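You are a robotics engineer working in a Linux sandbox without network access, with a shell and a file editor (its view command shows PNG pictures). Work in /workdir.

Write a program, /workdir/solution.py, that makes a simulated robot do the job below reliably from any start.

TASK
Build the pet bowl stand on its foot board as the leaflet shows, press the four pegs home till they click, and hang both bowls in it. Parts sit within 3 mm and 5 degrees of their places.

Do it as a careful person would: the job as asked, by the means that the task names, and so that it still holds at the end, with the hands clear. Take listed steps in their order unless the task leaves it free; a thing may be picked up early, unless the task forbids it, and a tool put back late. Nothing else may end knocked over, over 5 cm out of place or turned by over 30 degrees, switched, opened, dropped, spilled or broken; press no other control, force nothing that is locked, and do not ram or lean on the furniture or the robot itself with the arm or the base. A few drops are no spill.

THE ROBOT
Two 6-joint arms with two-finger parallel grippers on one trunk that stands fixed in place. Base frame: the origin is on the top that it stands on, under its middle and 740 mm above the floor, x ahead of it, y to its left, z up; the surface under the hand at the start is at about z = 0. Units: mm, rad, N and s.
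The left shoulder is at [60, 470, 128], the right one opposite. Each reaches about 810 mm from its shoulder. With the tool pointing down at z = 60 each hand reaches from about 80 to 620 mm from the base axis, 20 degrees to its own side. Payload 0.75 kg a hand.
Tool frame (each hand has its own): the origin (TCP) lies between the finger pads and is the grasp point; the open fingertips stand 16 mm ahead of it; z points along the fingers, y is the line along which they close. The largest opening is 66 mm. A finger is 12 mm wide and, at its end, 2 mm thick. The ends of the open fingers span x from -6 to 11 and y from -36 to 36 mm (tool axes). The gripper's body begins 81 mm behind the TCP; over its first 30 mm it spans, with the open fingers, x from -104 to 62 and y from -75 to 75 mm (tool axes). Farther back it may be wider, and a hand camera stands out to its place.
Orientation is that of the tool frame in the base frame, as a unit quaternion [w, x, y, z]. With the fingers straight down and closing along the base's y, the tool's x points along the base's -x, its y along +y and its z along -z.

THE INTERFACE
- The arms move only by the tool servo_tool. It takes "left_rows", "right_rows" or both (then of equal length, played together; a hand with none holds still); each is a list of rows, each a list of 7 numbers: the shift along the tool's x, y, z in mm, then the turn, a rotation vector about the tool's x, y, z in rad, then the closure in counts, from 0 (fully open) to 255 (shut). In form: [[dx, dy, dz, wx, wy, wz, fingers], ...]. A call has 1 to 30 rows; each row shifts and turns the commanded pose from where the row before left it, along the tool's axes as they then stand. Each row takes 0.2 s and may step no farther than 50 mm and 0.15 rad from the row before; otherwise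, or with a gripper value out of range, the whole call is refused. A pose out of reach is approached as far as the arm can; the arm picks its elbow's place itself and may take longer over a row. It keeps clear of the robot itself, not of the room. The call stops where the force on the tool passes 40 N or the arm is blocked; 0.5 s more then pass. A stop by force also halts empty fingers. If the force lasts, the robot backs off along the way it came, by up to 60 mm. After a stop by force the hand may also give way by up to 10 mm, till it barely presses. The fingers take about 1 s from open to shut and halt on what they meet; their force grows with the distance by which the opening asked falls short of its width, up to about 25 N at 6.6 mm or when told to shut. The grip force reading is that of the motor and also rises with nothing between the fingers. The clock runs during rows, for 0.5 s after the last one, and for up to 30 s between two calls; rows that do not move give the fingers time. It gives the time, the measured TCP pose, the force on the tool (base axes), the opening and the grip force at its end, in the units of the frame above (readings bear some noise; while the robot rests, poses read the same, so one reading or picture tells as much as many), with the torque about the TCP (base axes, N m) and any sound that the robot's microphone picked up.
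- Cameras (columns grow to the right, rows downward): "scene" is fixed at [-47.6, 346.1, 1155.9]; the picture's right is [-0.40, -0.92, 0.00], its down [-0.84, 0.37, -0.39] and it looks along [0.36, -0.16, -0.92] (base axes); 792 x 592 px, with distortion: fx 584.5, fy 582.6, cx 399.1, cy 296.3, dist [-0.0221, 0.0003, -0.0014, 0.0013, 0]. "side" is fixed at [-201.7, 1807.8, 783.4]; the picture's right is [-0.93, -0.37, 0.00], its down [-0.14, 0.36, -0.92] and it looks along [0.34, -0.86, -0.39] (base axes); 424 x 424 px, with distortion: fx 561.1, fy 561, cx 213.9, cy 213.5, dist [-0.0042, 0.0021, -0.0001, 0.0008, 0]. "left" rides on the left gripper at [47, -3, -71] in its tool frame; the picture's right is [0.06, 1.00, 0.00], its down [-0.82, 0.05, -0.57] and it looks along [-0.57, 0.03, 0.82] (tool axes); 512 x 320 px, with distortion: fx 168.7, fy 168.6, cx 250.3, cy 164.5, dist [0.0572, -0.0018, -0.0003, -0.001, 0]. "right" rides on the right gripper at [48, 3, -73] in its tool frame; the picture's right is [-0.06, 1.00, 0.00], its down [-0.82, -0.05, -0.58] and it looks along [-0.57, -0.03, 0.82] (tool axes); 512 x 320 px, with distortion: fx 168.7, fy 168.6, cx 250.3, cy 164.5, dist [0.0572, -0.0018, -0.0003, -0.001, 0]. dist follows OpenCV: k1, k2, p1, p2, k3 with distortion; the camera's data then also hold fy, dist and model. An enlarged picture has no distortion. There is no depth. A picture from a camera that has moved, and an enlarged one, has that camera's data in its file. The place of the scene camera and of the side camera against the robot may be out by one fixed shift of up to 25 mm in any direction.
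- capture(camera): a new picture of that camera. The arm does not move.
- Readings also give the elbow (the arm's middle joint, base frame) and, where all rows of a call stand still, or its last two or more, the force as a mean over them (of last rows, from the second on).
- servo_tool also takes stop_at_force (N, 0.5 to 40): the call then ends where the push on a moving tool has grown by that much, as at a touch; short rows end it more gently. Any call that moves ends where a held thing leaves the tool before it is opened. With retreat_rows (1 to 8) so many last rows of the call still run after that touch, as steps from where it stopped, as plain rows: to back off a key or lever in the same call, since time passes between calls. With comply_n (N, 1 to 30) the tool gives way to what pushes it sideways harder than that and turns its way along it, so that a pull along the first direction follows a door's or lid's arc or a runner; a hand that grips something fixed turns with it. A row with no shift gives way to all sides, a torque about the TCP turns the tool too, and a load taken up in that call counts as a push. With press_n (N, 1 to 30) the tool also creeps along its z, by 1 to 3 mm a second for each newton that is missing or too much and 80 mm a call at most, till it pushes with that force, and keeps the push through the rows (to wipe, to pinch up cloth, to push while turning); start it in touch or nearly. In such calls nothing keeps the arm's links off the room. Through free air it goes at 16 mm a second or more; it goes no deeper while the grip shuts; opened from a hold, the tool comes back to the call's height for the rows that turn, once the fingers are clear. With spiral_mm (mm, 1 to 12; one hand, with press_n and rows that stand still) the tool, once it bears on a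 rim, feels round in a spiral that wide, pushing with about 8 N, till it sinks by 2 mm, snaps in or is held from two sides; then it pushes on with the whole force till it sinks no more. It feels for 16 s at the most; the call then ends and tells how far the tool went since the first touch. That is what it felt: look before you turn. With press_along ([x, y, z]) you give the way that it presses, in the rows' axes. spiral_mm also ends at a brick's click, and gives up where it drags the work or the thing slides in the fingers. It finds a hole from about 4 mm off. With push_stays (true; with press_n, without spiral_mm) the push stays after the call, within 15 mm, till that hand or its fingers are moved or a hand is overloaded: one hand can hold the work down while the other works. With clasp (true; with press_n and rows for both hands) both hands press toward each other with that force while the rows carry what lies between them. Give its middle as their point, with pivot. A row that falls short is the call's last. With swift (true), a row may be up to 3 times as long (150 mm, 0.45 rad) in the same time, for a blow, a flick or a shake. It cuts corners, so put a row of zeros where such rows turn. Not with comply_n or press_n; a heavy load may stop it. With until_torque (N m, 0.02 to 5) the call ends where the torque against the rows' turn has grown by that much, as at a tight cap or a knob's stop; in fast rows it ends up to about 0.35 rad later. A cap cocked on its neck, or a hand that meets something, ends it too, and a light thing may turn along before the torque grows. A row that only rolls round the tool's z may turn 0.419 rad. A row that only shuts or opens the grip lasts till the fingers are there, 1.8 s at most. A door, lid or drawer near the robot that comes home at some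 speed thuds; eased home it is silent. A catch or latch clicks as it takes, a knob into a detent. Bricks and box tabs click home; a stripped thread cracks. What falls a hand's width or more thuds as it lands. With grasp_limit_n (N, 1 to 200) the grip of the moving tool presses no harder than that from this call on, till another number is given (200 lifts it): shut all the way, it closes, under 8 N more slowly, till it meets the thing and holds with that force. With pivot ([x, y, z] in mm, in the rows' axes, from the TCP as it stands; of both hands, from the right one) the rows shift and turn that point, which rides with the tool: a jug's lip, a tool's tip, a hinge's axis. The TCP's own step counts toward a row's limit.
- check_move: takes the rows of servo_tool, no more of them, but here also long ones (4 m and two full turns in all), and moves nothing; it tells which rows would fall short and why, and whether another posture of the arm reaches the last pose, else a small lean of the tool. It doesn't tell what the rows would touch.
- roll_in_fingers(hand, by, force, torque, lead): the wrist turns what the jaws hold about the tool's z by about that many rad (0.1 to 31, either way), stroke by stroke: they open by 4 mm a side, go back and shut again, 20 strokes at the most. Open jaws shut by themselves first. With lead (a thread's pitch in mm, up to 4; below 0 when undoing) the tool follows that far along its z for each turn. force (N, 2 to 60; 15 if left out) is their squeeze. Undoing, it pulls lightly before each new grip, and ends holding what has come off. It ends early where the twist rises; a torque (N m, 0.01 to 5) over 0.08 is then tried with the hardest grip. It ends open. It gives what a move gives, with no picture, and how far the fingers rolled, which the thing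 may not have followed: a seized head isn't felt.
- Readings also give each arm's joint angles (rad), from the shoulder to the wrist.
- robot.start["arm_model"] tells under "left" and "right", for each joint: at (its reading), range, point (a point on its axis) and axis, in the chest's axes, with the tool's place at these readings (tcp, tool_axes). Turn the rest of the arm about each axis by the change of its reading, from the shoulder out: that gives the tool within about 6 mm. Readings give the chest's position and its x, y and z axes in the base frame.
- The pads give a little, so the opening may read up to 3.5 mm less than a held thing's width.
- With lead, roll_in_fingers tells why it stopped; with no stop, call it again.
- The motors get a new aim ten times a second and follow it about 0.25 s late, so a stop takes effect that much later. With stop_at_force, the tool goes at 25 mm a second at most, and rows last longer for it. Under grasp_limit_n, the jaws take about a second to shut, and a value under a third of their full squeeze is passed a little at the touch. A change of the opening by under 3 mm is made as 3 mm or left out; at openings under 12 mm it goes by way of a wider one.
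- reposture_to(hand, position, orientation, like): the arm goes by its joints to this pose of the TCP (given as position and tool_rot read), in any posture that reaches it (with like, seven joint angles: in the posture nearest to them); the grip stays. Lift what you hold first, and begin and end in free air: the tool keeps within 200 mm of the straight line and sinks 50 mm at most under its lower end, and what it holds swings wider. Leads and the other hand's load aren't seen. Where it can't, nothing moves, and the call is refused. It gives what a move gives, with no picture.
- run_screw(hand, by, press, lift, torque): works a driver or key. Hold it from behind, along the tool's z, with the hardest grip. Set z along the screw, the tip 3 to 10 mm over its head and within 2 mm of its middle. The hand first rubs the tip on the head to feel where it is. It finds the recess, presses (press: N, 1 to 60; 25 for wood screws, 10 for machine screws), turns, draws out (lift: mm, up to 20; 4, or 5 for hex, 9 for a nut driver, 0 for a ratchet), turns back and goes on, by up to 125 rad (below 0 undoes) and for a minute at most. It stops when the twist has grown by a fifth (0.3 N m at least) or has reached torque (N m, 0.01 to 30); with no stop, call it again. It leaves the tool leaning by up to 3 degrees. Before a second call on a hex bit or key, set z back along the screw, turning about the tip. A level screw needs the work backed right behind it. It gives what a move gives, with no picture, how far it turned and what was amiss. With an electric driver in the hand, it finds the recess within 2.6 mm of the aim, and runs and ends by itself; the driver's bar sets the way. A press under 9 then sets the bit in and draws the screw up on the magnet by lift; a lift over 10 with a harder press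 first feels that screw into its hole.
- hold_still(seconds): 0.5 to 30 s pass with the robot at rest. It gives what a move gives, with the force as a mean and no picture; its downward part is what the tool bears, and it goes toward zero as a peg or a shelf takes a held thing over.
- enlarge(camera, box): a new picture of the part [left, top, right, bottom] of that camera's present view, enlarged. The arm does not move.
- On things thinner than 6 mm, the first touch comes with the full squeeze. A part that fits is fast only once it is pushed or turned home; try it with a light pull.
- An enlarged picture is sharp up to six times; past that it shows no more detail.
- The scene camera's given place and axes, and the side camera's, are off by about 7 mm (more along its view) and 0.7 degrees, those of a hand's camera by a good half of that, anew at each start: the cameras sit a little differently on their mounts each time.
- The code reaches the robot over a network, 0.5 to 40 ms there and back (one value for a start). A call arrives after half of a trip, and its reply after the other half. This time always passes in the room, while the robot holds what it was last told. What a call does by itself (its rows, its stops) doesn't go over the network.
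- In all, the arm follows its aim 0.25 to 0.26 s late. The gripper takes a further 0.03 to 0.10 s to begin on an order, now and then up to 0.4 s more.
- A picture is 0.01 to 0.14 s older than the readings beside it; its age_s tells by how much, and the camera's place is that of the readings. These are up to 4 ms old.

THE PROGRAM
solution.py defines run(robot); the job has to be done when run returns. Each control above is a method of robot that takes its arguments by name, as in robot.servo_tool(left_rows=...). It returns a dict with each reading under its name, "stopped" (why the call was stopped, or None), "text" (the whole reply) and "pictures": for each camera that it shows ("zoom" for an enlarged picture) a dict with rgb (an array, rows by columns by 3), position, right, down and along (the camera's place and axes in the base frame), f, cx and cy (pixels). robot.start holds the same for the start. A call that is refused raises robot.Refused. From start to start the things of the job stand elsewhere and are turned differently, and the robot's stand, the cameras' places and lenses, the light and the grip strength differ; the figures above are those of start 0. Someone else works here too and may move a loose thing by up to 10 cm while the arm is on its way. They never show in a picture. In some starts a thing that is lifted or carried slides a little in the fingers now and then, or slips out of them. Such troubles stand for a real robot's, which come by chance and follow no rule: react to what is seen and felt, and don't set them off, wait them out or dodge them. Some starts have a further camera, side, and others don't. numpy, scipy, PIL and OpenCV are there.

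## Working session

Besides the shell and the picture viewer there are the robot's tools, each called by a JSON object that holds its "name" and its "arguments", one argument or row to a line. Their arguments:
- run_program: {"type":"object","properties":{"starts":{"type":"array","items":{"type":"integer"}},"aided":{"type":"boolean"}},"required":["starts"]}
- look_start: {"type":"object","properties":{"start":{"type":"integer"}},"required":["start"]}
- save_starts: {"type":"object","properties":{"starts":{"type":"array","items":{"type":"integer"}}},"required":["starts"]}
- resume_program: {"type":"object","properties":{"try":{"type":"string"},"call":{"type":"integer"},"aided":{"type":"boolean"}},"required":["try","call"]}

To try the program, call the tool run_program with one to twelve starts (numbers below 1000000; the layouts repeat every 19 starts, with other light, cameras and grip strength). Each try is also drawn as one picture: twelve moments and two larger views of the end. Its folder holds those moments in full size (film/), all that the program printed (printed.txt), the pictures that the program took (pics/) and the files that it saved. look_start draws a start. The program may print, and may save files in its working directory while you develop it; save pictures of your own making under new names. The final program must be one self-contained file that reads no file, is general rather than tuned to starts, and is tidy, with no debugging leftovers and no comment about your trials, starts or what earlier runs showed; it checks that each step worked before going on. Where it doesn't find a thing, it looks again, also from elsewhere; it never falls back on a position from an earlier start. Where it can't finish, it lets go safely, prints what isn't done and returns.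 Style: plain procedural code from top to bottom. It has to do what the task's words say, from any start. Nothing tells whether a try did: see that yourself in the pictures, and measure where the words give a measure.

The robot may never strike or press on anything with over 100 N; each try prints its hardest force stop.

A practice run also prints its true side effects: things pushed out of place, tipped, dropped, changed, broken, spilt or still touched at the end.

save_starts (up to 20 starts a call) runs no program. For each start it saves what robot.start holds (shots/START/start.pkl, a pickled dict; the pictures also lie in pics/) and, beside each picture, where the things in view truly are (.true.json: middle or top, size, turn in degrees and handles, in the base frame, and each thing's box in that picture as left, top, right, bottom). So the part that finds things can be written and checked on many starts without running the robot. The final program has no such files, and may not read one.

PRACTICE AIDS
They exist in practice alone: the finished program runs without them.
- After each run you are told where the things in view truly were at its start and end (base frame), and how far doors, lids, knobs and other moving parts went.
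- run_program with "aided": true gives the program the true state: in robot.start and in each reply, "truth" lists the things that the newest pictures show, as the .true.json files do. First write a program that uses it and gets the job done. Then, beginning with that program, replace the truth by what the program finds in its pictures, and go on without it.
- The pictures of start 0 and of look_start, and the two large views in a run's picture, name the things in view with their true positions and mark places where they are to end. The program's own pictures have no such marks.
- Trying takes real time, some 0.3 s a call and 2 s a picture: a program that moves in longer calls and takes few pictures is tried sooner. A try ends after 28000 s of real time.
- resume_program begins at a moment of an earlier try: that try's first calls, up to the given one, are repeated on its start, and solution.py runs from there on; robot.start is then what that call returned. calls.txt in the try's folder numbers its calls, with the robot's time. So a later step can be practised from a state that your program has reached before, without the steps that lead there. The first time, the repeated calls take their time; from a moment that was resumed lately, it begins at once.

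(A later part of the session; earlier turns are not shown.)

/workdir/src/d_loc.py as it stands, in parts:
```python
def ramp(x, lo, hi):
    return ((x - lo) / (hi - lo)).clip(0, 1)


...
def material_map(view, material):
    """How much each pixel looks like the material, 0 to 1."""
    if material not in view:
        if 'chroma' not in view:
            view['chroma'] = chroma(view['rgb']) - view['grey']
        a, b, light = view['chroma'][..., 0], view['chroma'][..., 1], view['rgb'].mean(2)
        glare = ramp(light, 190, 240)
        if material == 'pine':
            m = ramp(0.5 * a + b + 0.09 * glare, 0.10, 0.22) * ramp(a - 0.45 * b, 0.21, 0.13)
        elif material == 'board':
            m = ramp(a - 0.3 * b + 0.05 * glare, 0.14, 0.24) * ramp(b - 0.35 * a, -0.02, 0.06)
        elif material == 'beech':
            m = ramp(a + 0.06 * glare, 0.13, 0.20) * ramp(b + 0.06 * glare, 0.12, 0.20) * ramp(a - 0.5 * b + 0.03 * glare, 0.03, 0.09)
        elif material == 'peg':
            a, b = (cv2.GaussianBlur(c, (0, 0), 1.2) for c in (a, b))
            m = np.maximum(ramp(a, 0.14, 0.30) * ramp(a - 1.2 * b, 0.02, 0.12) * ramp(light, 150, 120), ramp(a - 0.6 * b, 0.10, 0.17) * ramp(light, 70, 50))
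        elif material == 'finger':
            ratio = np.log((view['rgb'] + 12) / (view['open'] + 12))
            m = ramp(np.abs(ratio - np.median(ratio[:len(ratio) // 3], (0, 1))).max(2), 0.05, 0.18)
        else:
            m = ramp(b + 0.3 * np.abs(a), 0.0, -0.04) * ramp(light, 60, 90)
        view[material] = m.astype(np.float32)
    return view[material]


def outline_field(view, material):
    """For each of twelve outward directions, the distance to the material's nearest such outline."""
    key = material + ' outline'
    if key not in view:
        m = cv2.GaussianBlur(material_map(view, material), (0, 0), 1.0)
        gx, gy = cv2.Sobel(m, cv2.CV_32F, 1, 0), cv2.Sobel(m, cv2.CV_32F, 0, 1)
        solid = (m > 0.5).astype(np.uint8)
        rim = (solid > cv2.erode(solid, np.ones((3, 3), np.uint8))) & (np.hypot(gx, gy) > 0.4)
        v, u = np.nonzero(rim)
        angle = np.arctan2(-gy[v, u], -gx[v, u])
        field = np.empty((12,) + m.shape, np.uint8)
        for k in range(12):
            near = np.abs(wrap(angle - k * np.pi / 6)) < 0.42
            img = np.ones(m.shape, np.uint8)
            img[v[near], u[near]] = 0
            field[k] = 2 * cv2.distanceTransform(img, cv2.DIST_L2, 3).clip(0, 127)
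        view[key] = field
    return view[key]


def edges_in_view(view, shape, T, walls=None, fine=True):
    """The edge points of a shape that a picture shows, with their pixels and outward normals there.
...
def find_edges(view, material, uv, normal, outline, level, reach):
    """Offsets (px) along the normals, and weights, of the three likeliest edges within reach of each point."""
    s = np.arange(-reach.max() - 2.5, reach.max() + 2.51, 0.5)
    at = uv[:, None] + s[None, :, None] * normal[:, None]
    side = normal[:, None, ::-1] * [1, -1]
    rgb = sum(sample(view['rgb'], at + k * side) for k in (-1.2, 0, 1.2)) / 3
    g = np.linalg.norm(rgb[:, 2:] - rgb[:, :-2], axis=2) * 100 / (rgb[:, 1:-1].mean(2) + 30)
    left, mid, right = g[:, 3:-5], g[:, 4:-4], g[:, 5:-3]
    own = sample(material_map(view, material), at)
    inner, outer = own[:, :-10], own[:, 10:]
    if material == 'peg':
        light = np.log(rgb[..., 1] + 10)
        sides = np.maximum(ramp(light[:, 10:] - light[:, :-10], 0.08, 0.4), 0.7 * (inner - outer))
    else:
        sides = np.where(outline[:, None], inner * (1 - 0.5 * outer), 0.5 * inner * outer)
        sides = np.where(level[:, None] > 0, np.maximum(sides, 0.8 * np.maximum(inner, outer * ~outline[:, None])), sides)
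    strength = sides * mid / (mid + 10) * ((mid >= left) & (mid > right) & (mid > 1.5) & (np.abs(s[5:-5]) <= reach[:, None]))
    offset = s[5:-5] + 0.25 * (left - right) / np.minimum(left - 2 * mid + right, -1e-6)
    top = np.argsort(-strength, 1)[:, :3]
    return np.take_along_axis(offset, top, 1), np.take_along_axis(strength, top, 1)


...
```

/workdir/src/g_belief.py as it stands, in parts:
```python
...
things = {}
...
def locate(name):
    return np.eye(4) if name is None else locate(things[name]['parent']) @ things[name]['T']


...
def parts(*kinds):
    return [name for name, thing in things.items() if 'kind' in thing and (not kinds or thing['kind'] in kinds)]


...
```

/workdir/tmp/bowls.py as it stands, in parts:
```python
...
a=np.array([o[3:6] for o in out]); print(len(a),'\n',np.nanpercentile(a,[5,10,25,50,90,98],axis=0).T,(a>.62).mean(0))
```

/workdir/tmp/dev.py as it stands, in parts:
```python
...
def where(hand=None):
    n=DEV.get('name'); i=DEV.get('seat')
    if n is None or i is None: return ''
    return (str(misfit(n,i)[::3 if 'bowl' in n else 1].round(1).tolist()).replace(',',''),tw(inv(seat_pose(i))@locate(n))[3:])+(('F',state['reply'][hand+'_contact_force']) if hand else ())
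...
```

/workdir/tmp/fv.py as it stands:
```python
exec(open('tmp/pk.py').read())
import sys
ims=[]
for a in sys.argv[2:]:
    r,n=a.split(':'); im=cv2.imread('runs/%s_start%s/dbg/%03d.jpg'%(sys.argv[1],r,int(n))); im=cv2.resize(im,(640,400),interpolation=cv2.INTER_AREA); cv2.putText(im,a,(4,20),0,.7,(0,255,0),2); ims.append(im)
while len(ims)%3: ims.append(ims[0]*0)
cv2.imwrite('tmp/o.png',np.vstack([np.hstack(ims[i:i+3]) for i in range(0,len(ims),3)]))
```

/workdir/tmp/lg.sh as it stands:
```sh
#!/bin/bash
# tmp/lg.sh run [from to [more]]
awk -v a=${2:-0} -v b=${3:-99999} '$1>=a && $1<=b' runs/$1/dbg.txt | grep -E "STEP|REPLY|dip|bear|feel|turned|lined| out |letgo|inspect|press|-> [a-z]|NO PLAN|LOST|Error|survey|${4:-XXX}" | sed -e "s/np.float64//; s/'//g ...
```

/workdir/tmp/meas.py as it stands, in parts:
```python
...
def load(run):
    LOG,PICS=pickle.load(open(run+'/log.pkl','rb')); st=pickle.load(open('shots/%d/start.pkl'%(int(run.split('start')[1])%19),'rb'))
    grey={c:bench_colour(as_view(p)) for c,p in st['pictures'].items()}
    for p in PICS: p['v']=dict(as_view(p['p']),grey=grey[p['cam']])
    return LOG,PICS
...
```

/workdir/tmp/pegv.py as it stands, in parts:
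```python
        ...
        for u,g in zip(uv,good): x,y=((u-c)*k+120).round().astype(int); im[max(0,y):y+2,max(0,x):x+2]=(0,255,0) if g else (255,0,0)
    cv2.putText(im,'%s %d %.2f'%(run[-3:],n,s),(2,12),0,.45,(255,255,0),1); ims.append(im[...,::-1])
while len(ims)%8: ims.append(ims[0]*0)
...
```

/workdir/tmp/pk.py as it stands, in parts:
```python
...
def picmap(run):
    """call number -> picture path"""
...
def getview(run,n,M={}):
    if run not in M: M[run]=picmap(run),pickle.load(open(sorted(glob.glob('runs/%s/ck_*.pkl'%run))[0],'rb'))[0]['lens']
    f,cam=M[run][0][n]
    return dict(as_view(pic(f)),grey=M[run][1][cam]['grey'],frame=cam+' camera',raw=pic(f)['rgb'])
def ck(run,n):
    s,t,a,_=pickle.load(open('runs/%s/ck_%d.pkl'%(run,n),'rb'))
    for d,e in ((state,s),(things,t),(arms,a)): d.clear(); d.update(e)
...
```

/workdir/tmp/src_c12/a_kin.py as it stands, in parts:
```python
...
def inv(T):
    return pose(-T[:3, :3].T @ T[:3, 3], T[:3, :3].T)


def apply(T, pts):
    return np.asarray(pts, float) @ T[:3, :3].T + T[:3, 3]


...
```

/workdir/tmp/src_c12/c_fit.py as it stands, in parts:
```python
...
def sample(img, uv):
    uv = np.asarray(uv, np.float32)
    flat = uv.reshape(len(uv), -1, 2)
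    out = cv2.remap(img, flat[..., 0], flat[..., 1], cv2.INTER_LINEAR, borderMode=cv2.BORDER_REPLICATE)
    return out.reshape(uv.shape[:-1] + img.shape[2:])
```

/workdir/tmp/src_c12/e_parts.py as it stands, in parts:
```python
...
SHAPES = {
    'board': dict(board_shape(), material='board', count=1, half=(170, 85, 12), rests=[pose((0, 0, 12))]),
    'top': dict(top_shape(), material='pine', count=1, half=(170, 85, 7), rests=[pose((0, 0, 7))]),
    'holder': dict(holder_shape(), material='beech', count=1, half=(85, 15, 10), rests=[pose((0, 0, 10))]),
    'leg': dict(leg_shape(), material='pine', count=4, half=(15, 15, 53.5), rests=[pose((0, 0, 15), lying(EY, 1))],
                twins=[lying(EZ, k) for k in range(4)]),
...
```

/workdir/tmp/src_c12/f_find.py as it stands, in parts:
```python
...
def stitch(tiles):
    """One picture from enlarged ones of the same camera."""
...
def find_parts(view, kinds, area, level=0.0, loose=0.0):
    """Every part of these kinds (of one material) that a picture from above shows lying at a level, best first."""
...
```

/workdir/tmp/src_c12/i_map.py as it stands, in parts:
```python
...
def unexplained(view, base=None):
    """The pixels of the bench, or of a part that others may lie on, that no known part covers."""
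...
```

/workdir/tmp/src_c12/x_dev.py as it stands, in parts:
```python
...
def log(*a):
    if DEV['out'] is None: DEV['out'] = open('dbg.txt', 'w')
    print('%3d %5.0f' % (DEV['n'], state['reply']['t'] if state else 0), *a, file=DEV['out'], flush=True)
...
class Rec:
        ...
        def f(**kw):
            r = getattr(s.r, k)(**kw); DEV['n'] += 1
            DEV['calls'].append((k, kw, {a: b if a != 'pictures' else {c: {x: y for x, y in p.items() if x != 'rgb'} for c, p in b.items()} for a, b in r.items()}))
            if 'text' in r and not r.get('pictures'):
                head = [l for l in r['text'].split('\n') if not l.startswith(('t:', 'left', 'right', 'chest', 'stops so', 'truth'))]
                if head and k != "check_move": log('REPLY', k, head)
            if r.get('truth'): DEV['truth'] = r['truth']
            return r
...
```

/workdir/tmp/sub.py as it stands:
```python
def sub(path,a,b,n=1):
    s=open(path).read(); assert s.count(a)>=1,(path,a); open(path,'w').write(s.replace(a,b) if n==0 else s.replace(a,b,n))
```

```bash
cd /workdir && cat > tmp/e.py <<'E'
from sub import sub
sub('src/d_loc.py','''        elif material == 'finger':''','''        elif material == 'sheen':
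            m = np.log(light + 20) - 0.9 * ramp(np.maximum(0.5 * a + b, a), 0.10, 0.28)
        elif material == 'finger':''')
sub('src/d_loc.py','''    """For each of twelve outward directions, the distance to the material's nearest such outline."""
    key = material + ' outline'
    if key not in view:
        m = cv2.GaussianBlur(material_map(view, material), (0, 0), 1.0)
        gx, gy = cv2.Sobel(m, cv2.CV_32F, 1, 0), cv2.Sobel(m, cv2.CV_32F, 0, 1)
        solid = (m > 0.5).astype(np.uint8)
        rim = (solid > cv2.erode(solid, np.ones((3, 3), np.uint8))) & (np.hypot(gx, gy) > 0.4)
''','''    """For each of twelve outward directions, the distance to the material's nearest such outline.

    Steel takes on any tint that it mirrors, so its outline is where something light and colourless ends."""
    key = material + ' outline'
    if key not in view:
        m = cv2.GaussianBlur(material_map(view, 'sheen' if material == 'steel' else material), (0, 0), 1.0)
        gx, gy = cv2.Sobel(m, cv2.CV_32F, 1, 0), cv2.Sobel(m, cv2.CV_32F, 0, 1)
        if material == 'steel':
            rim = cv2.Canny((1000 * gx).astype(np.int16), (1000 * gy).astype(np.int16), 130, 260, L2gradient=True) > 0
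        else:
            solid = (m > 0.5).astype(np.uint8)
            rim = (solid > cv2.erode(solid, np.ones((3, 3), np.uint8))) & (np.hypot(gx, gy) > 0.4)
''')
sub('src/d_loc.py','''    own = sample(material_map(view, material), at)
''','''    own = sample(material_map(view, 'sheen' if material == 'steel' else material), at)
''')
sub('src/d_loc.py','''    else:
        sides = np.where(outline[:, None]''','''    elif material == 'steel':
        sides = 0.35 + 0.65 * ramp(inner - outer, 0.0, 0.2)
    else:
        sides = np.where(outline[:, None]''')
E
PYTHONPATH=tmp python3 tmp/e.py; python3 tmp/bowls.py new 2>&1 | tail -6; cat > tmp/t.py <<'E'
exec(open('tmp/pk.py').read())
A,B=(pickle.load(open(f'tmp/bowls_{k}.pkl','rb')) for k in ('old','new'))
ring=np.array([[63*np.cos(a),63*np.sin(a),20] for a in np.arange(8)*.785])
def d(U,V):
    p=apply(inv(V)@U,ring); return np.hypot(np.hypot(p[:,0],p[:,1])-63,p[:,2]-20).max()
D=[d(a[6],b[6]) for a,b in zip(A,B) if a[4]>.85 and b[4]>.62]; print(len(D),np.percentile(D,[50,90,99]))
for lab,X in (('old',A),('new',B)): print(lab,'vs prior',np.percentile([d(x[6],x[8]) for x,a,b in zip(X,A,B) if a[4]>.62 and b[4]>.62],[25,50,75,90]))
print([(b[0][-3:],b[1],b[2][:2],round(a[4],2),round(b[4],2)) for a,b in zip(A,B) if b[4]<.68])
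print('neg',[(b[0][-3:],b[1],b[2][:2],round(b[5],2),round(d(b[9],b[6]))) for a,b in zip(A,B) if b[5]>.55])
E
python3 tmp/t.py | sed 's/np.float64//g'
```

```text
399 
 [[0.09 0.42 0.61 0.73 1.   1.  ]
 [0.24 0.63 0.8  0.92 1.   1.  ]
 [0.02 0.05 0.09 0.14 0.37 0.65]] [0.73 0.84 0.02]
118 [0.06 0.42 2.18]
old vs prior [0.44 0.74 1.26 2.75]
new vs prior [0.47 0.82 1.35 2.61]
[('209', 36, 'le', (0.63), (0.58)), ('209', 152, 'ri', (0.82), (0.53)), ('209', 1106, 'sc', (0.57), (0.59)), ('209', 1111, 'sc', (0.63), (0.66)), ('214', 113, 'le', (0.1), (0.1)), ('214', 117, 'le', (0.09), (0.09)), ('214', 119, 'le', (0.09), (0.11)), ('214', 121, 'le', (0.07), (0.11)), ('214', 128, 'le', (0.08), (0.09)), ('214', 269, 'le', (0.01), (0.19)), ('214', 274, 'le', (0.0), (0.1)), ('214', 286, 'le', (0.0), (0.11)), ('214', 292, 'le', (0.0), (0.03)), ('214', 333, 'ri', (0.05), (0.09)), ('216', 585, 'le', (0.66), (0.65)), ('216', 589, 'le', (0.55), (0.57)), ('216', 1043, 'le', (0.49), (0.58)), ('222', 295, 'le', (0.45), (0.6)), ('222', 1326, 'sc', (0.14), (0.64)), ('222', 1343, 'le', (0.62), (0.65)), ('224', 1091, 'sc', (0.6), (0.64)), ('225', 1129, 'le', (0.68), (0.45)), ('226', 261, 'ri', (0.06), (0.29)), ('227', 1177, 'ri', (0.6), (0.66)), ('228', 1247, 'sc', (0.0), (0.0)), ('229', 1030, 'le', (0.76), (0.63)), ('229', 1057, 'sc', (0.64), (0.58)), ('231', 1003, 'ri', (0.03), (0.13)), ('231', 1053, 'sc', (0.0), (0.0)), ('231', 1056, 'ri', (0.05), (0.03)), ('232', 1190, 'sc', (0.0), (0.0)), ('236', 628, 'ri', (0.59), (0.66)), ('236', 1142, 'le', (0.63), (0.63)), ('236', 1148, 'le', (0.67), (0.6)), ('236', 1178, 'le', (0.43), (0.62)), ('236', 1214, 'ri', (0.37), (0.67)), ('237', 1032, 'le', (0.57), (0.57)), ('239', 51, 'ri', (0.35), (0.67)), ('239', 1198, 'sc', (0.44), (0.57)), ('239', 1198, 'sc',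 (0.0), (0.0)), ('239', 1198, 'sc', (0.38), (0.0)), ('239', 1250, 'sc', (0.7), (0.52)), ('239', 1255, 'sc', (0.63), (0.65)), ('241', 1246, 'ri', (0.05), (0.1)), ('242', 983, 'ri', (0.21), (0.59)), ('242', 985, 'ri', (0.19), (0.39)), ('242', 993, 'sc', (0.0), (0.0)), ('242', 1086, 'sc', (0.53), (0.48)), ('242', 1091, 'sc', (0.56), (0.49))]
neg [('229', 996, 'le', (0.66), 43), ('229', 996, 'le', (0.61), 43), ('232', 1103, 'ri', (1.0), 0), ('232', 1111, 'ri', (0.93), 0), ('232', 1119, 'ri', (0.97), 0), ('232', 1127, 'ri', (0.97), 0), ('232', 1193, 'ri', (1.0), 0), ('236', 1216, 'ri', (0.66), 57), ('237', 36, 'le', (0.62), 42), ('238', 1043, 'ri', (0.68), 1)]
```

```bash
cd /workdir && cat > tmp/t.py <<'E'
exec(open('tmp/pk.py').read())
B=pickle.load(open('tmp/bowls_new.pkl','rb')); ims=[]
want=[('214',269),('231',1003),('241',1246),('242',985),('242',993),('242',1086),('239',1198),('228',1247),('225',1129)]
for w in want:
    b=next(b for b in B if (b[0][-3:],b[1])==w); o=[o for o in pickle.load(open(f'runs/{b[0]}/obs.pkl','rb')) if o['n']==b[1] and 'bowl' in o['name'] and np.allclose(o['T'],b[8])][0]
    v=getview(b[0],b[1]); v.update(T=o['V'],backdrop=None); im=v['raw'].copy()
    for T,c in ((b[8],(255,0,255)),(b[6],(0,255,0))):
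        for u in edges_in_view(v,SHAPES['bowl'],T,o['walls'])[3]: cv2.circle(im,tuple(int(x+.5) for x in u),1 if im.shape[0]>400 else 0,c,-1)
    im=cv2.resize(im,(600,380)); cv2.putText(im,'%s %d %.2f'%(*w,b[4]),(4,20),0,.7,(255,255,0),2); ims.append(im[...,::-1])
cv2.imwrite('tmp/o.png',np.vstack([np.hstack(ims[i:i+3]) for i in range(0,9,3)]))
E
python3 tmp/t.py
```

```text
(no output)
```

View /workdir/tmp/o.png

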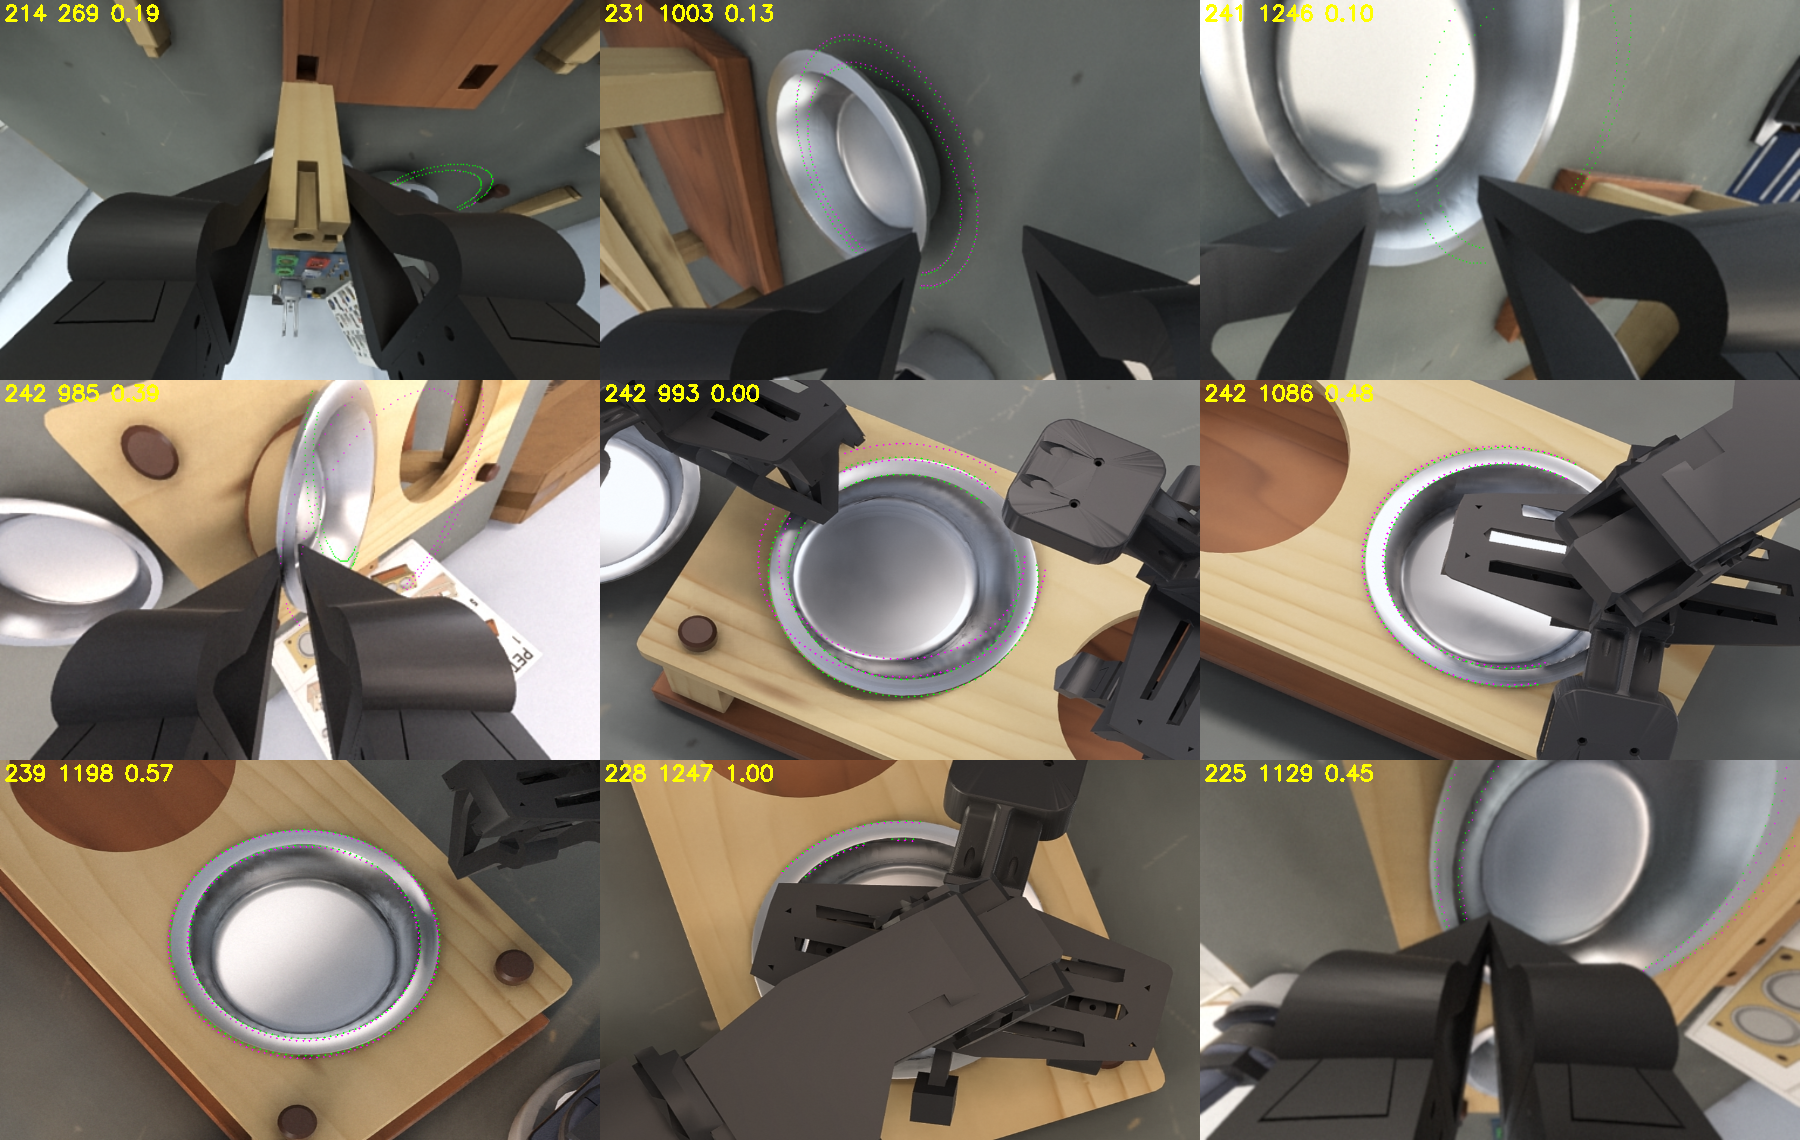

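```bash
cd /workdir && cat > tmp/findb.py <<'E'
exec(open('tmp/pk.py').read())
for run in sorted(r[5:] for r in glob.glob('runs/03[78]_*')):
    O=pickle.load(open(f'runs/{run}/obs.pkl','rb')); M=picmap(run); n0=O[0]['n']
    tiles=[getview(run,n) for n in sorted(M) if n<=n0 and M[n][1]=='scene']
    ck(run,min(int(f.split('_')[-1][:-4]) for f in glob.glob(f'runs/{run}/ck_*.pkl')))
    v=dict(stitch(tiles),T=locate('scene camera'),frame='scene camera',backdrop=None)
    want=[locate(n)[:3,3] for n in parts('bowl')]
    for n in parts('bowl'): things[n]['lost']=True
    F=find_parts(v,['bowl'],unexplained(v))
    print(run[-3:],[(round(f['score'],2),round(min(np.linalg.norm(f['T'][:3,3]-w) for w in want),1)) for f in F],flush=True)
E
python3 tmp/findb.py | sed 's/np.float64//g' | paste - - 
```

```text
209 [((2.0), (1.0)), ((1.98), (0.4))]	211 [((1.99), (0.2)), ((1.99), (1.1))]
214 [((1.99), (0.6)), ((1.99), (0.6))]	216 [((1.99), (0.2)), ((1.99), (0.5))]
218 [((1.92), (0.1)), ((1.9), (0.4))]	221 [((1.98), (0.7)), ((1.98), (0.6))]
222 [((1.99), (0.9)), ((1.98), (0.1))]	223 [((1.99), (0.6)), ((1.99), (0.8))]
224 [((1.99), (0.4)), ((1.98), (0.1))]	225 [((1.99), (0.6)), ((1.99), (0.8))]
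226 [((2.0), (0.2)), ((1.97), (0.4))]	227 [((1.99), (0.2)), ((1.99), (0.8))]
228 [((1.99), (1.0)), ((1.99), (0.4))]	229 [((1.99), (0.5)), ((1.96), (0.3))]
231 [((1.99), (0.4)), ((1.99), (1.3))]	232 [((2.0), (0.2)), ((1.99), (0.7))]
234 [((1.99), (0.9)), ((1.98), (0.2))]	236 [((1.99), (0.5)), ((1.89), (0.8))]
237 [((1.99), (0.3)), ((1.98), (0.6))]	238 [((2.0), (0.6)), ((1.99), (0.5))]
239 [((1.99), (1.6)), ((1.98), (0.2))]	240 [((1.99), (0.8)), ((1.99), (0.1))]
241 [((1.99), (0.8)), ((1.99), (0.5))]	242 [((1.99), (0.8)), ((1.99), (0.6))]
```

```bash
cd /workdir && awk '$1>=553 && $1<=668' runs/038_start237/dbg.txt | grep -E "STEP|REPLY|dip|inspect|letgo|obs .*cross|-> [a-z]|out |thud" | sed 's/  */ /g' | cut -c1-150 | awk '$1>=590'; cat runs/038_start237/printed.txt | head
```

```text
593 652 obs right cross rail True 0.99 [-0.2 -2.1 -0.6 8.8 0.2 0.3] prior [1.1 1.2 2.8 1.5 2.5 0.9]
593 652 obs left cross rail True 0.87 [-0.8 2.3 0.6 -1.4 -0. -0.1] prior [0.5 1. 0.4 1.1 0.4 0.9]
593 652 obs scene cross rail False 0.54 [-0.1 0.6 -0.1 -0.3 -0. -0.1] prior [0.3 0.5 0.4 1.1 0.3 0.3]
593 652 obs left cross rail True 0.98 [-0.1 0.9 3.7 -0.5 -1.6 0.4] prior [1.1 1.1 2.8 1.5 2.5 0.9]
593 652 obs scene cross rail True 0.81 [-0.2 0.9 -0.5 -1. -0.3 -0. ] prior [0.4 0.6 1. 1.5 1.2 0.3]
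593 652 obs right cross rail True 0.65 [ 0.1 -0.2 -2.9 1.2 1.9 -0. ] prior [0.3 0.5 0.9 1. 1.1 0.3]
593 652 inspect True [[2.0 -0.1 2.4] [-2.2 1.3 2.4]] [-0.2 0.1 0.7] sd [0.3 0.4 0.3 0.9 0.3 0.3]
595 655 obs left cross rail True 0.73 [-0. -0. 0.2 -0.4 0.1 -0.2] prior [0.3 0.4 0.3 0.9 0.3 0.3]
598 658 obs left cross rail False 0.49 [ 0. -0.1 0.1 -0. 0. -0. ] prior [0.3 0.3 0.3 0.9 0.3 0.2]
601 662 dip 4.0 [[2.0 -0.0 2.6] [-2.2 1.2 2.4]] [-0.4 0.1 0.6] F [-3.0, 5.9, -1.8]
608 668 obs right cross rail False 0.16 [-0.1 0.1 -2.4 0. -2.9 -0.3] prior [1.1 1.3 2.5 1.5 2.2 0.9]
608 668 obs left cross rail True 0.69 [ 0.4 2.2 -3.4 -0.6 -1.5 0.8] prior [1.1 1.2 2.5 1.5 2.2 0.9]
608 668 obs scene cross rail True 0.71 [-0.2 0.4 -0.4 -0.5 -0.5 -0.1] prior [0.8 0.6 1.8 1.5 2. 0.3]
608 668 obs left cross rail True 0.70 [ 0.1 2. -4.3 -0.4 -1.8 0.8] prior [1.1 1.2 2.5 1.5 2.2 0.9]
608 668 obs scene cross rail True 0.69 [-0. 0.4 -0.7 -0.1 -0.6 -0.1] prior [1. 0.6 2. 1.5 2.1 0.3]
608 668 obs right cross rail False 0.20 [-1.1 -0.1 -2.3 -0.1 2. -0. ] prior [1. 0.6 1.9 1.1 1.9 0.3]
608 668 obs scene cross rail True 0.90 [ 2.4 2.6 1.2 -0.3 2.3 -1.2] prior [1. 1.2 2.5 1.5 2.2 0.9]
608 668 obs right cross rail False 0.17 [ 0. 0. 0.4 0. 0.6 -0.1] prior [0.7 0.9 2.1 1.2 1.6 0.7]
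608 668 obs left cross rail False 0.57 [ 1.5 2.7 -5.3 -0.2 -0. 4.7] prior [0.7 0.9 2.1 1.2 1.6 0.7]
611 674 obs left cross rail False 0.16 [-0.1 -0.6 -1.8 -0.1 -0. 0.1] prior [0.8 0.6 1.7 1.1 1.9 0.3]
611 674 obs left cross rail False 0.09 [-0.1 -0.8 -1.7 0. 0.1 0. ] prior [0.8 0.5 1.7 1.1 1.9 0.3]
611 674 inspect True [[1.0 0.9 -3.5] [0.9 2.2 0.4]] [-0.6 -1.9 0.6] sd [0.8 0.5 1.7 1.1 1.9 0.3]
611 674 STEP pick left top 55.5 [('left', 0)] 0.0 cpu 0
623 698 REPLY servo_tool ['stopped in row 6 (left hand): the held thing left the tool; the commanded pose is now the measured one']
623 700 slide left . 0.3 -> stopped in row 6 (left hand): the held thing left the tool; the commanded pose is now the measured one 
623 700 pick . -> slipped out 
635 709 enter . top . . -> top 
635 709 STEP pick left top 55.5 [('left', 7)] -0.0 cpu 0
646 727 STEP place left 10 53.4 [('left', 14)] 0.0 cpu 0
662 746 dip 2.8 [[-0.8 -0.8 1.9] [-1.0 -0.8 1.1] [-0.8 -0.4 2.6] [-1.0 -0.4 1.7]] [-0.4 -0.1 0.1] F [-1.3, 2.4, -1.8]
662 746 letgo [[-0.8 -0.8 1.9] [-1.0 -0.8 1.1] [-0.8 -0.4 2.6] [-1.0 -0.4 1.7]] [-0.4 -0.1 0.1] F [-1.3, 2.4, -1.8]
668 750 inspect True [[-0.8 -0.9 0.5] [-0.9 -0.9 0.5] [-0.8 -0.7 0.1] [-0.9 -0.7 0.1]] [-0. 0.1 0.1] sd [0.3 0.3 0.3 0.2 0.1 0.1]
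668 750 STEP pick left peg 1 46 [('left', 2)] -0.0 cpu 0
leg 2 pick not there
top pick slipped out
The stand is built and both bowls hang in it.
seated 16 cpu 128 wall 1881
```

```bash
cd /workdir && tmp/lg.sh 038_start237 553 612; python3 tmp/fv.py 038 237:585 237:586 237:591 237:592 237:593 237:598 237:606 237:607 237:608 2>&1 | tail -1; ls runs/038_start237/dbg | awk -F. '$1>=575 && $1<=612' | tr '\n' ' '
```

```text
553 618 STEP place left 9 40.8 [(left, 60)] 0.0 cpu 0
567 636 lined 60.0 tilt 5 [[-2.8 -0.2 36.3] [-2.7 -0.4 23.9]] [ 0.7 5.8 -0.1]
568 638 dip 8.9 [[-3.3 -0.3 22.6] [-2.9 -0.2 15.1]] [ 1.1 3.4 -0. ] F [-2.8, 5.4, -1.7]
570 638 out [1 0] 0 [[-3.3 -0.4 22.9] [-2.8 -0.4 15.3]] [ 1.2 3.5 -0. ]
581 644 lined -60.0 tilt 5 [[1.0 0.6 23.9] [1.1 1.0 13.3]] [0.9 4.9 0.2]
582 646 dip 8.9 [[1.1 0.5 14.5] [1.5 1.4 7.1]] [1.1 3.4 0.4] F [1.6, 0.9, 0.1]
584 646 out [0 0] 0 [[0.9 0.3 15.3] [1.2 1.5 6.6]] [1.2 4. 0.5]
587 648 out [0 0] 0 [[-0.8 0.1 3.9] [-0.2 0.3 1.8]] [-0.2 0.9 0.1]
587 648 letgo [[-0.8 0.1 3.9] [-0.2 0.3 1.8]] [-0.2 0.9 0.1] F [-1.5, 6.0, -2.4]
593 652 inspect True [[2.0 -0.1 2.4] [-2.2 1.3 2.4]] [-0.2 0.1 0.7] sd [0.3 0.4 0.3 0.9 0.3 0.3]
601 662 dip 4.0 [[2.0 -0.0 2.6] [-2.2 1.2 2.4]] [-0.4 0.1 0.6] F [-3.0, 5.9, -1.8]
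602 663 bear 5 None short [-0.5 -0.6 5. ] tilt 0 F [1.8, -1.1, 8.3]
603 665 bear 10 None short [ 0.1 -2.3 6.1] tilt 0 F [-0.1, -0.1, 7.5]
605 668 pressed left
611 674 inspect True [[1.0 0.9 -3.5] [0.9 2.2 0.4]] [-0.6 -1.9 0.6] sd [0.8 0.5 1.7 1.1 1.9 0.3]
611 674 STEP pick left top 55.5 [(left, 0)] 0.0 cpu 0

581.jpg 584.jpg 587.jpg 593.jpg 595.jpg 598.jpg 608.jpg 611.jpg 
```

```bash
cd /workdir && cat > tmp/rv.py <<'E'
exec(open('tmp/pk.py').read())
import sys
run=sys.argv[1]; ims=[]
for n in sys.argv[2:]:
    im=cv2.resize(getview(run,int(n))['raw'][...,::-1].copy(),(600,380),interpolation=cv2.INTER_AREA); cv2.putText(im,n,(4,20),0,.7,(0,255,0),2); ims.append(im)
while len(ims)%3: ims.append(ims[0]*0)
cv2.imwrite('tmp/o.png',np.vstack([np.hstack(ims[i:i+3]) for i in range(0,len(ims),3)]))
E
python3 tmp/rv.py 038_start237 586 587 591 592 593 598 606 607 608
```

```text
(no output)
```

View /workdir/tmp/o.png

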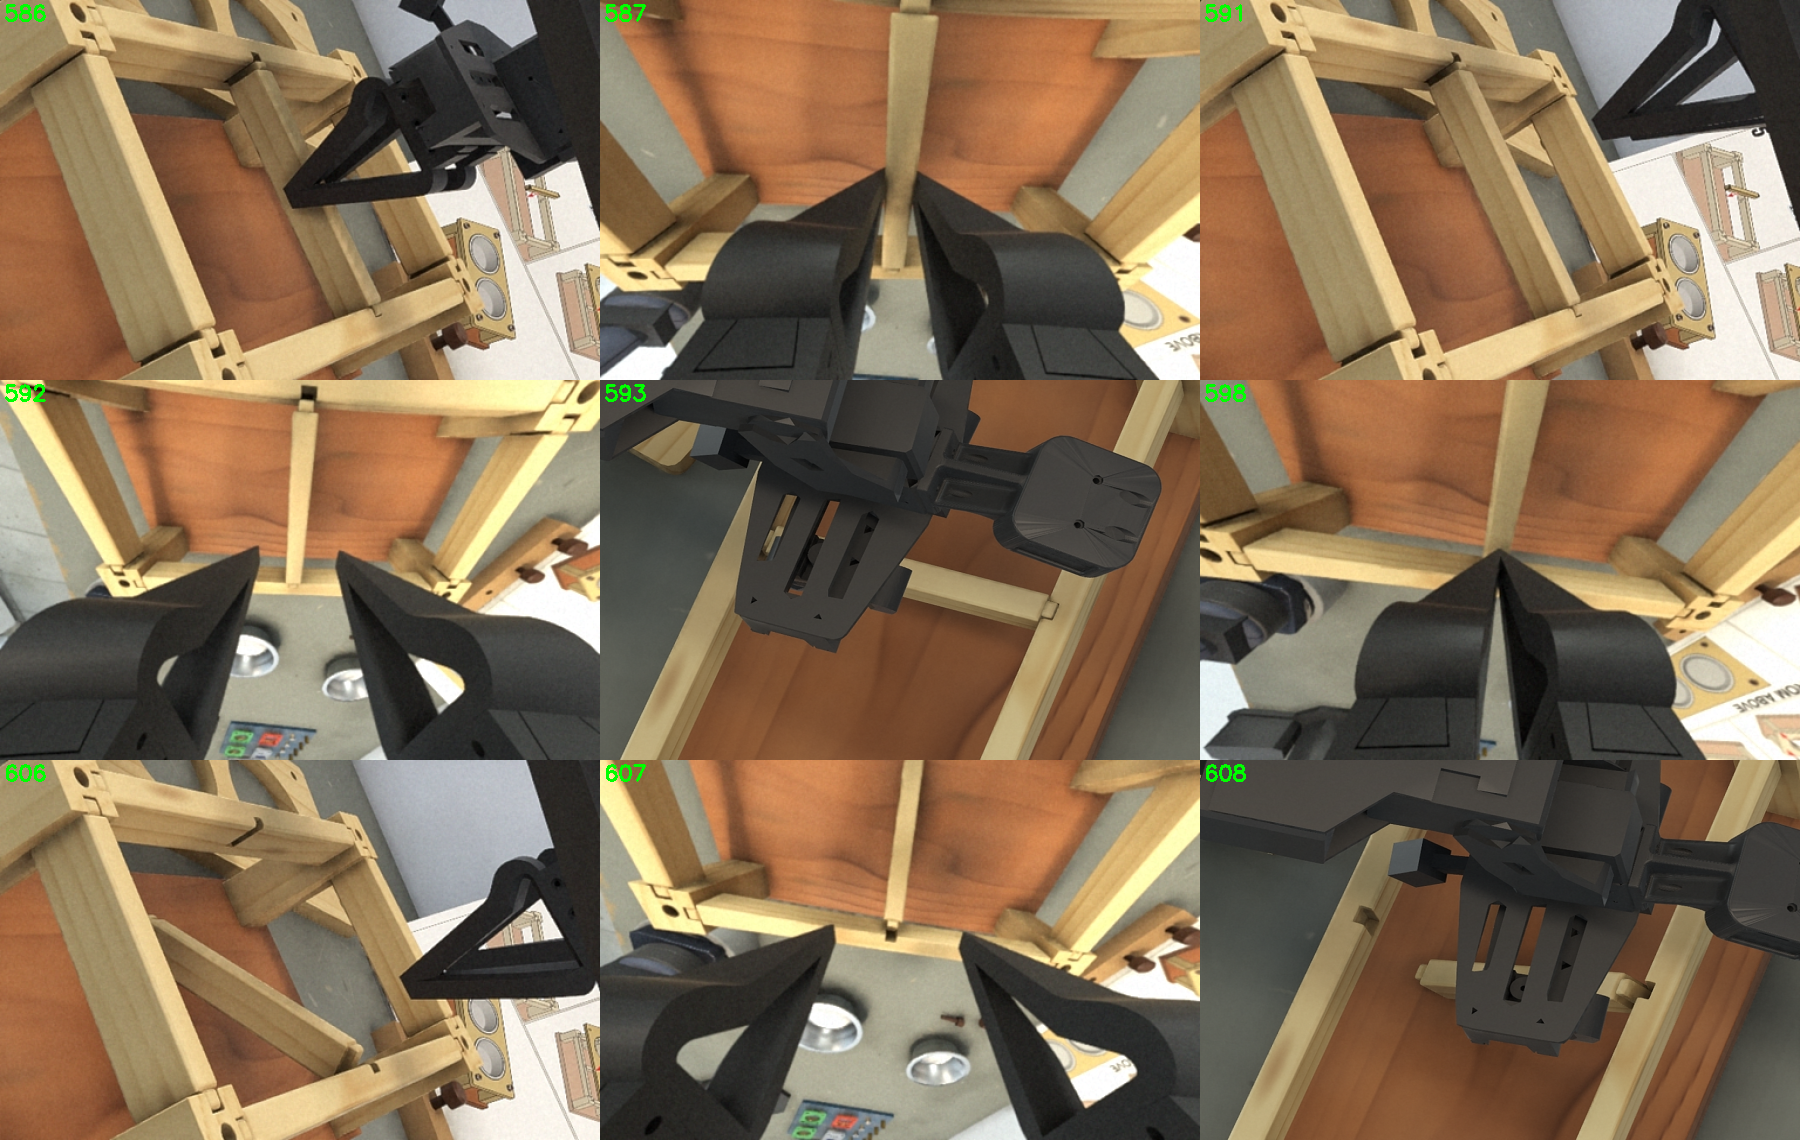

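```bash
cd /workdir && cat > tmp/t.py <<'E'
exec(open('tmp/pk.py').read())
run='038_start237'; ims=[]
M=picmap(run); print([(n,M[n][1]) for n in sorted(M) if 553<=n<=593])
for n,(x,y) in ((566,(.45,.2)),(569,(.45,.2)),(580,(.45,.2)),(583,(.45,.2)),(586,(.43,.2)),(591,(.43,.2)),(587,(.52,.12)),(592,(.51,.12))):
    if n not in M: continue
    im=getview(run,n)['raw'][...,::-1]; h,w=im.shape[:2]; x0,y0=int(x*w-70),max(0,int(y*h-55))
    im=cv2.resize(im[y0:y0+110,x0:x0+140].copy(),(460,360),interpolation=cv2.INTER_CUBIC); cv2.putText(im,str(n),(4,20),0,.7,(0,255,0),2); ims.append(im)
while len(ims)%4: ims.append(ims[0]*0)
cv2.imwrite('tmp/o.png',np.vstack([np.hstack(ims[i:i+4]) for i in range(0,len(ims),4)]))
E
python3 tmp/t.py;  awk '$1>=553 && $1<=593' runs/038_start237/dbg.txt | grep -E "obs .*long" | sed 's/  */ /g' | cut -c1-110 | tail -32
```

```text
[(553, 'left'), (555, 'left'), (558, 'left'), (559, 'scene'), (560, 'right'), (562, 'right'), (563, 'left'), (564, 'scene'), (566, 'right'), (567, 'left'), (569, 'right'), (570, 'left'), (572, 'right'), (573, 'left'), (574, 'scene'), (580, 'right'), (581, 'left'), (583, 'right'), (584, 'left'), (586, 'right'), (587, 'left'), (591, 'right'), (592, 'left'), (593, 'scene')]
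555 620 obs left long rail 2 True 0.86 [ 0.2 0.5 -0.1 0.2 0. 0. ] prior [0.7 0.3 0.6 0.3 0.2 0.1]
560 632 obs left long rail 2 True 0.92 [ 0.1 0.2 0.5 -0. 0.1 0. ] prior [0.4 0.2 0.2 0.3 0.1 0.1]
560 632 obs left long rail 1 True 0.98 [-0.1 0.2 0. -0.1 0. -0.1] prior [0.4 0.2 0.2 0.5 0.1 0.1]
560 632 obs scene long rail 2 True 0.72 [ 1.1 0.4 0.2 0.7 0.2 -0.5] prior [0.4 0.2 0.3 0.3 0.1 0.1]
560 632 obs right long rail 2 True 0.95 [-0. -0.8 -0.1 0.2 0. -0.1] prior [0.7 0.6 0.6 0.3 0.1 0.2]
560 632 obs right long rail 1 True 0.90 [ 0.4 -0.4 0.9 -0. -0.1 -0.1] prior [0.8 0.4 0.7 0.5 0.1 0.1]
564 634 obs right long rail 2 True 0.88 [-0.3 -1.3 -0. 0.3 -0. 0.1] prior [0.7 0.3 0.4 0.3 0.1 0.1]
564 634 obs right long rail 1 True 0.93 [-0. -0.7 0.8 -0.6 -0.1 -0.1] prior [0.7 0.2 0.4 0.5 0.1 0.1]
564 634 obs left long rail 2 True 0.86 [-0.2 -0. 0.3 0. 0.1 -0.1] prior [0.3 0.3 0.2 0.3 0.1 0.1]
564 634 obs left long rail 1 True 0.87 [-0. -0.9 -0.1 0.3 0. 0.1] prior [0.4 0.2 0.2 0.4 0.1 0.1]
564 634 obs scene long rail 2 False 0.58 [ 0.2 0.4 0.1 0.7 0.1 -0.4] prior [0.2 0.1 0.3 0.3 0.1 0.1]
567 636 obs right long rail 2 True 0.87 [-0.1 -0.7 -0.2 0.2 0. 0.1] prior [0.5 0.2 0.3 0.3 0.1 0.1]
567 636 obs right long rail 1 True 0.94 [-0.1 -0.4 0.2 -0.4 -0. -0. ] prior [0.5 0.2 0.3 0.4 0.1 0.1]
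567 636 obs left long rail 2 True 0.90 [-0. -0.2 0.2 0. 0. -0. ] prior [0.3 0.2 0.2 0.3 0.1 0.1]
567 636 obs left long rail 1 True 1.00 [-0. -0.5 -0. 0.1 -0. -0. ] prior [0.4 0.2 0.2 0.4 0.1 0.1]
570 638 obs right long rail 2 True 0.89 [-0.1 -0.5 -0.2 0.1 0. 0.1] prior [0.5 0.2 0.3 0.2 0.1 0.1]
570 638 obs left long rail 2 True 0.90 [-0.1 -0.1 0.2 0. 0.1 -0. ] prior [0.3 0.2 0.2 0.3 0.1 0.1]
574 639 obs right long rail 2 True 0.89 [-0. -0.3 -0.2 0.1 0. 0.1] prior [0.4 0.2 0.2 0.2 0.1 0.1]
574 639 obs left long rail 2 True 0.94 [ 0. -0.1 0.1 0. 0. 0. ] prior [0.3 0.2 0.2 0.3 0.1 0.1]
574 639 obs scene long rail 2 False 0.63 [ 0. 0.6 0.2 0.1 -0. 0.1] prior [0.2 0.1 0.3 0.2 0.1 0.1]
581 644 obs right long rail 2 True 0.90 [-0. -0.1 -0.1 0. 0. 0.1] prior [0.4 0.2 0.3 0.2 0.1 0.1]
581 644 obs left long rail 2 True 0.93 [-0.2 -0.1 0.1 -0. -0. -0.1] prior [0.3 0.2 0.2 0.3 0.1 0.1]
593 652 obs right long rail 2 True 0.90 [-0.4 -1.1 0.1 1.1 0.1 0. ] prior [1.4 1.3 0.4 1.6 0.1 0.5]
593 652 obs right long rail 1 True 0.98 [-1.2 -2.8 0.3 -2.1 0. -0. ] prior [1.4 1.3 0.3 1.6 0.1 0.4]
593 652 obs left long rail 2 True 0.86 [ 0.6 -0.7 0.4 -1.3 0. -0. ] prior [1.1 0.6 0.3 1.5 0.2 0.2]
593 652 obs left long rail 1 True 0.98 [ 0.5 0. -0.2 1.8 -0. 0. ] prior [1. 0.4 0.3 1. 0.2 0.2]
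593 652 obs scene long rail 2 True 1.00 [-0.3 -0.2 -0. 1.7 0. 0. ] prior [0.7 0.3 0.3 1. 0.1 0.1]
593 652 obs left long rail 2 True 0.91 [-1.2 -1.7 0.6 -0.9 0. -0. ] prior [1.3 1.3 0.4 1.6 0.2 0.4]
593 652 obs left long rail 1 True 0.98 [-0.6 -2.3 -0. 0.9 -0. 0.1] prior [1.4 1.3 0.4 1.6 0.2 0.4]
593 652 obs scene long rail 2 True 1.00 [ 0.5 0.1 0.1 1.9 -0. 0.1] prior [0.8 0.4 0.3 1.1 0.1 0.2]
593 652 obs right long rail 2 True 0.81 [ 0. 0.3 0.3 -0.2 -0. -0. ] prior [0.5 0.3 0.3 0.8 0.1 0.1]
593 652 obs right long rail 1 True 0.97 [-0.5 -0.5 0.5 -2.3 0.1 -0.2] prior [0.6 0.4 0.3 1. 0.1 0.2]
```

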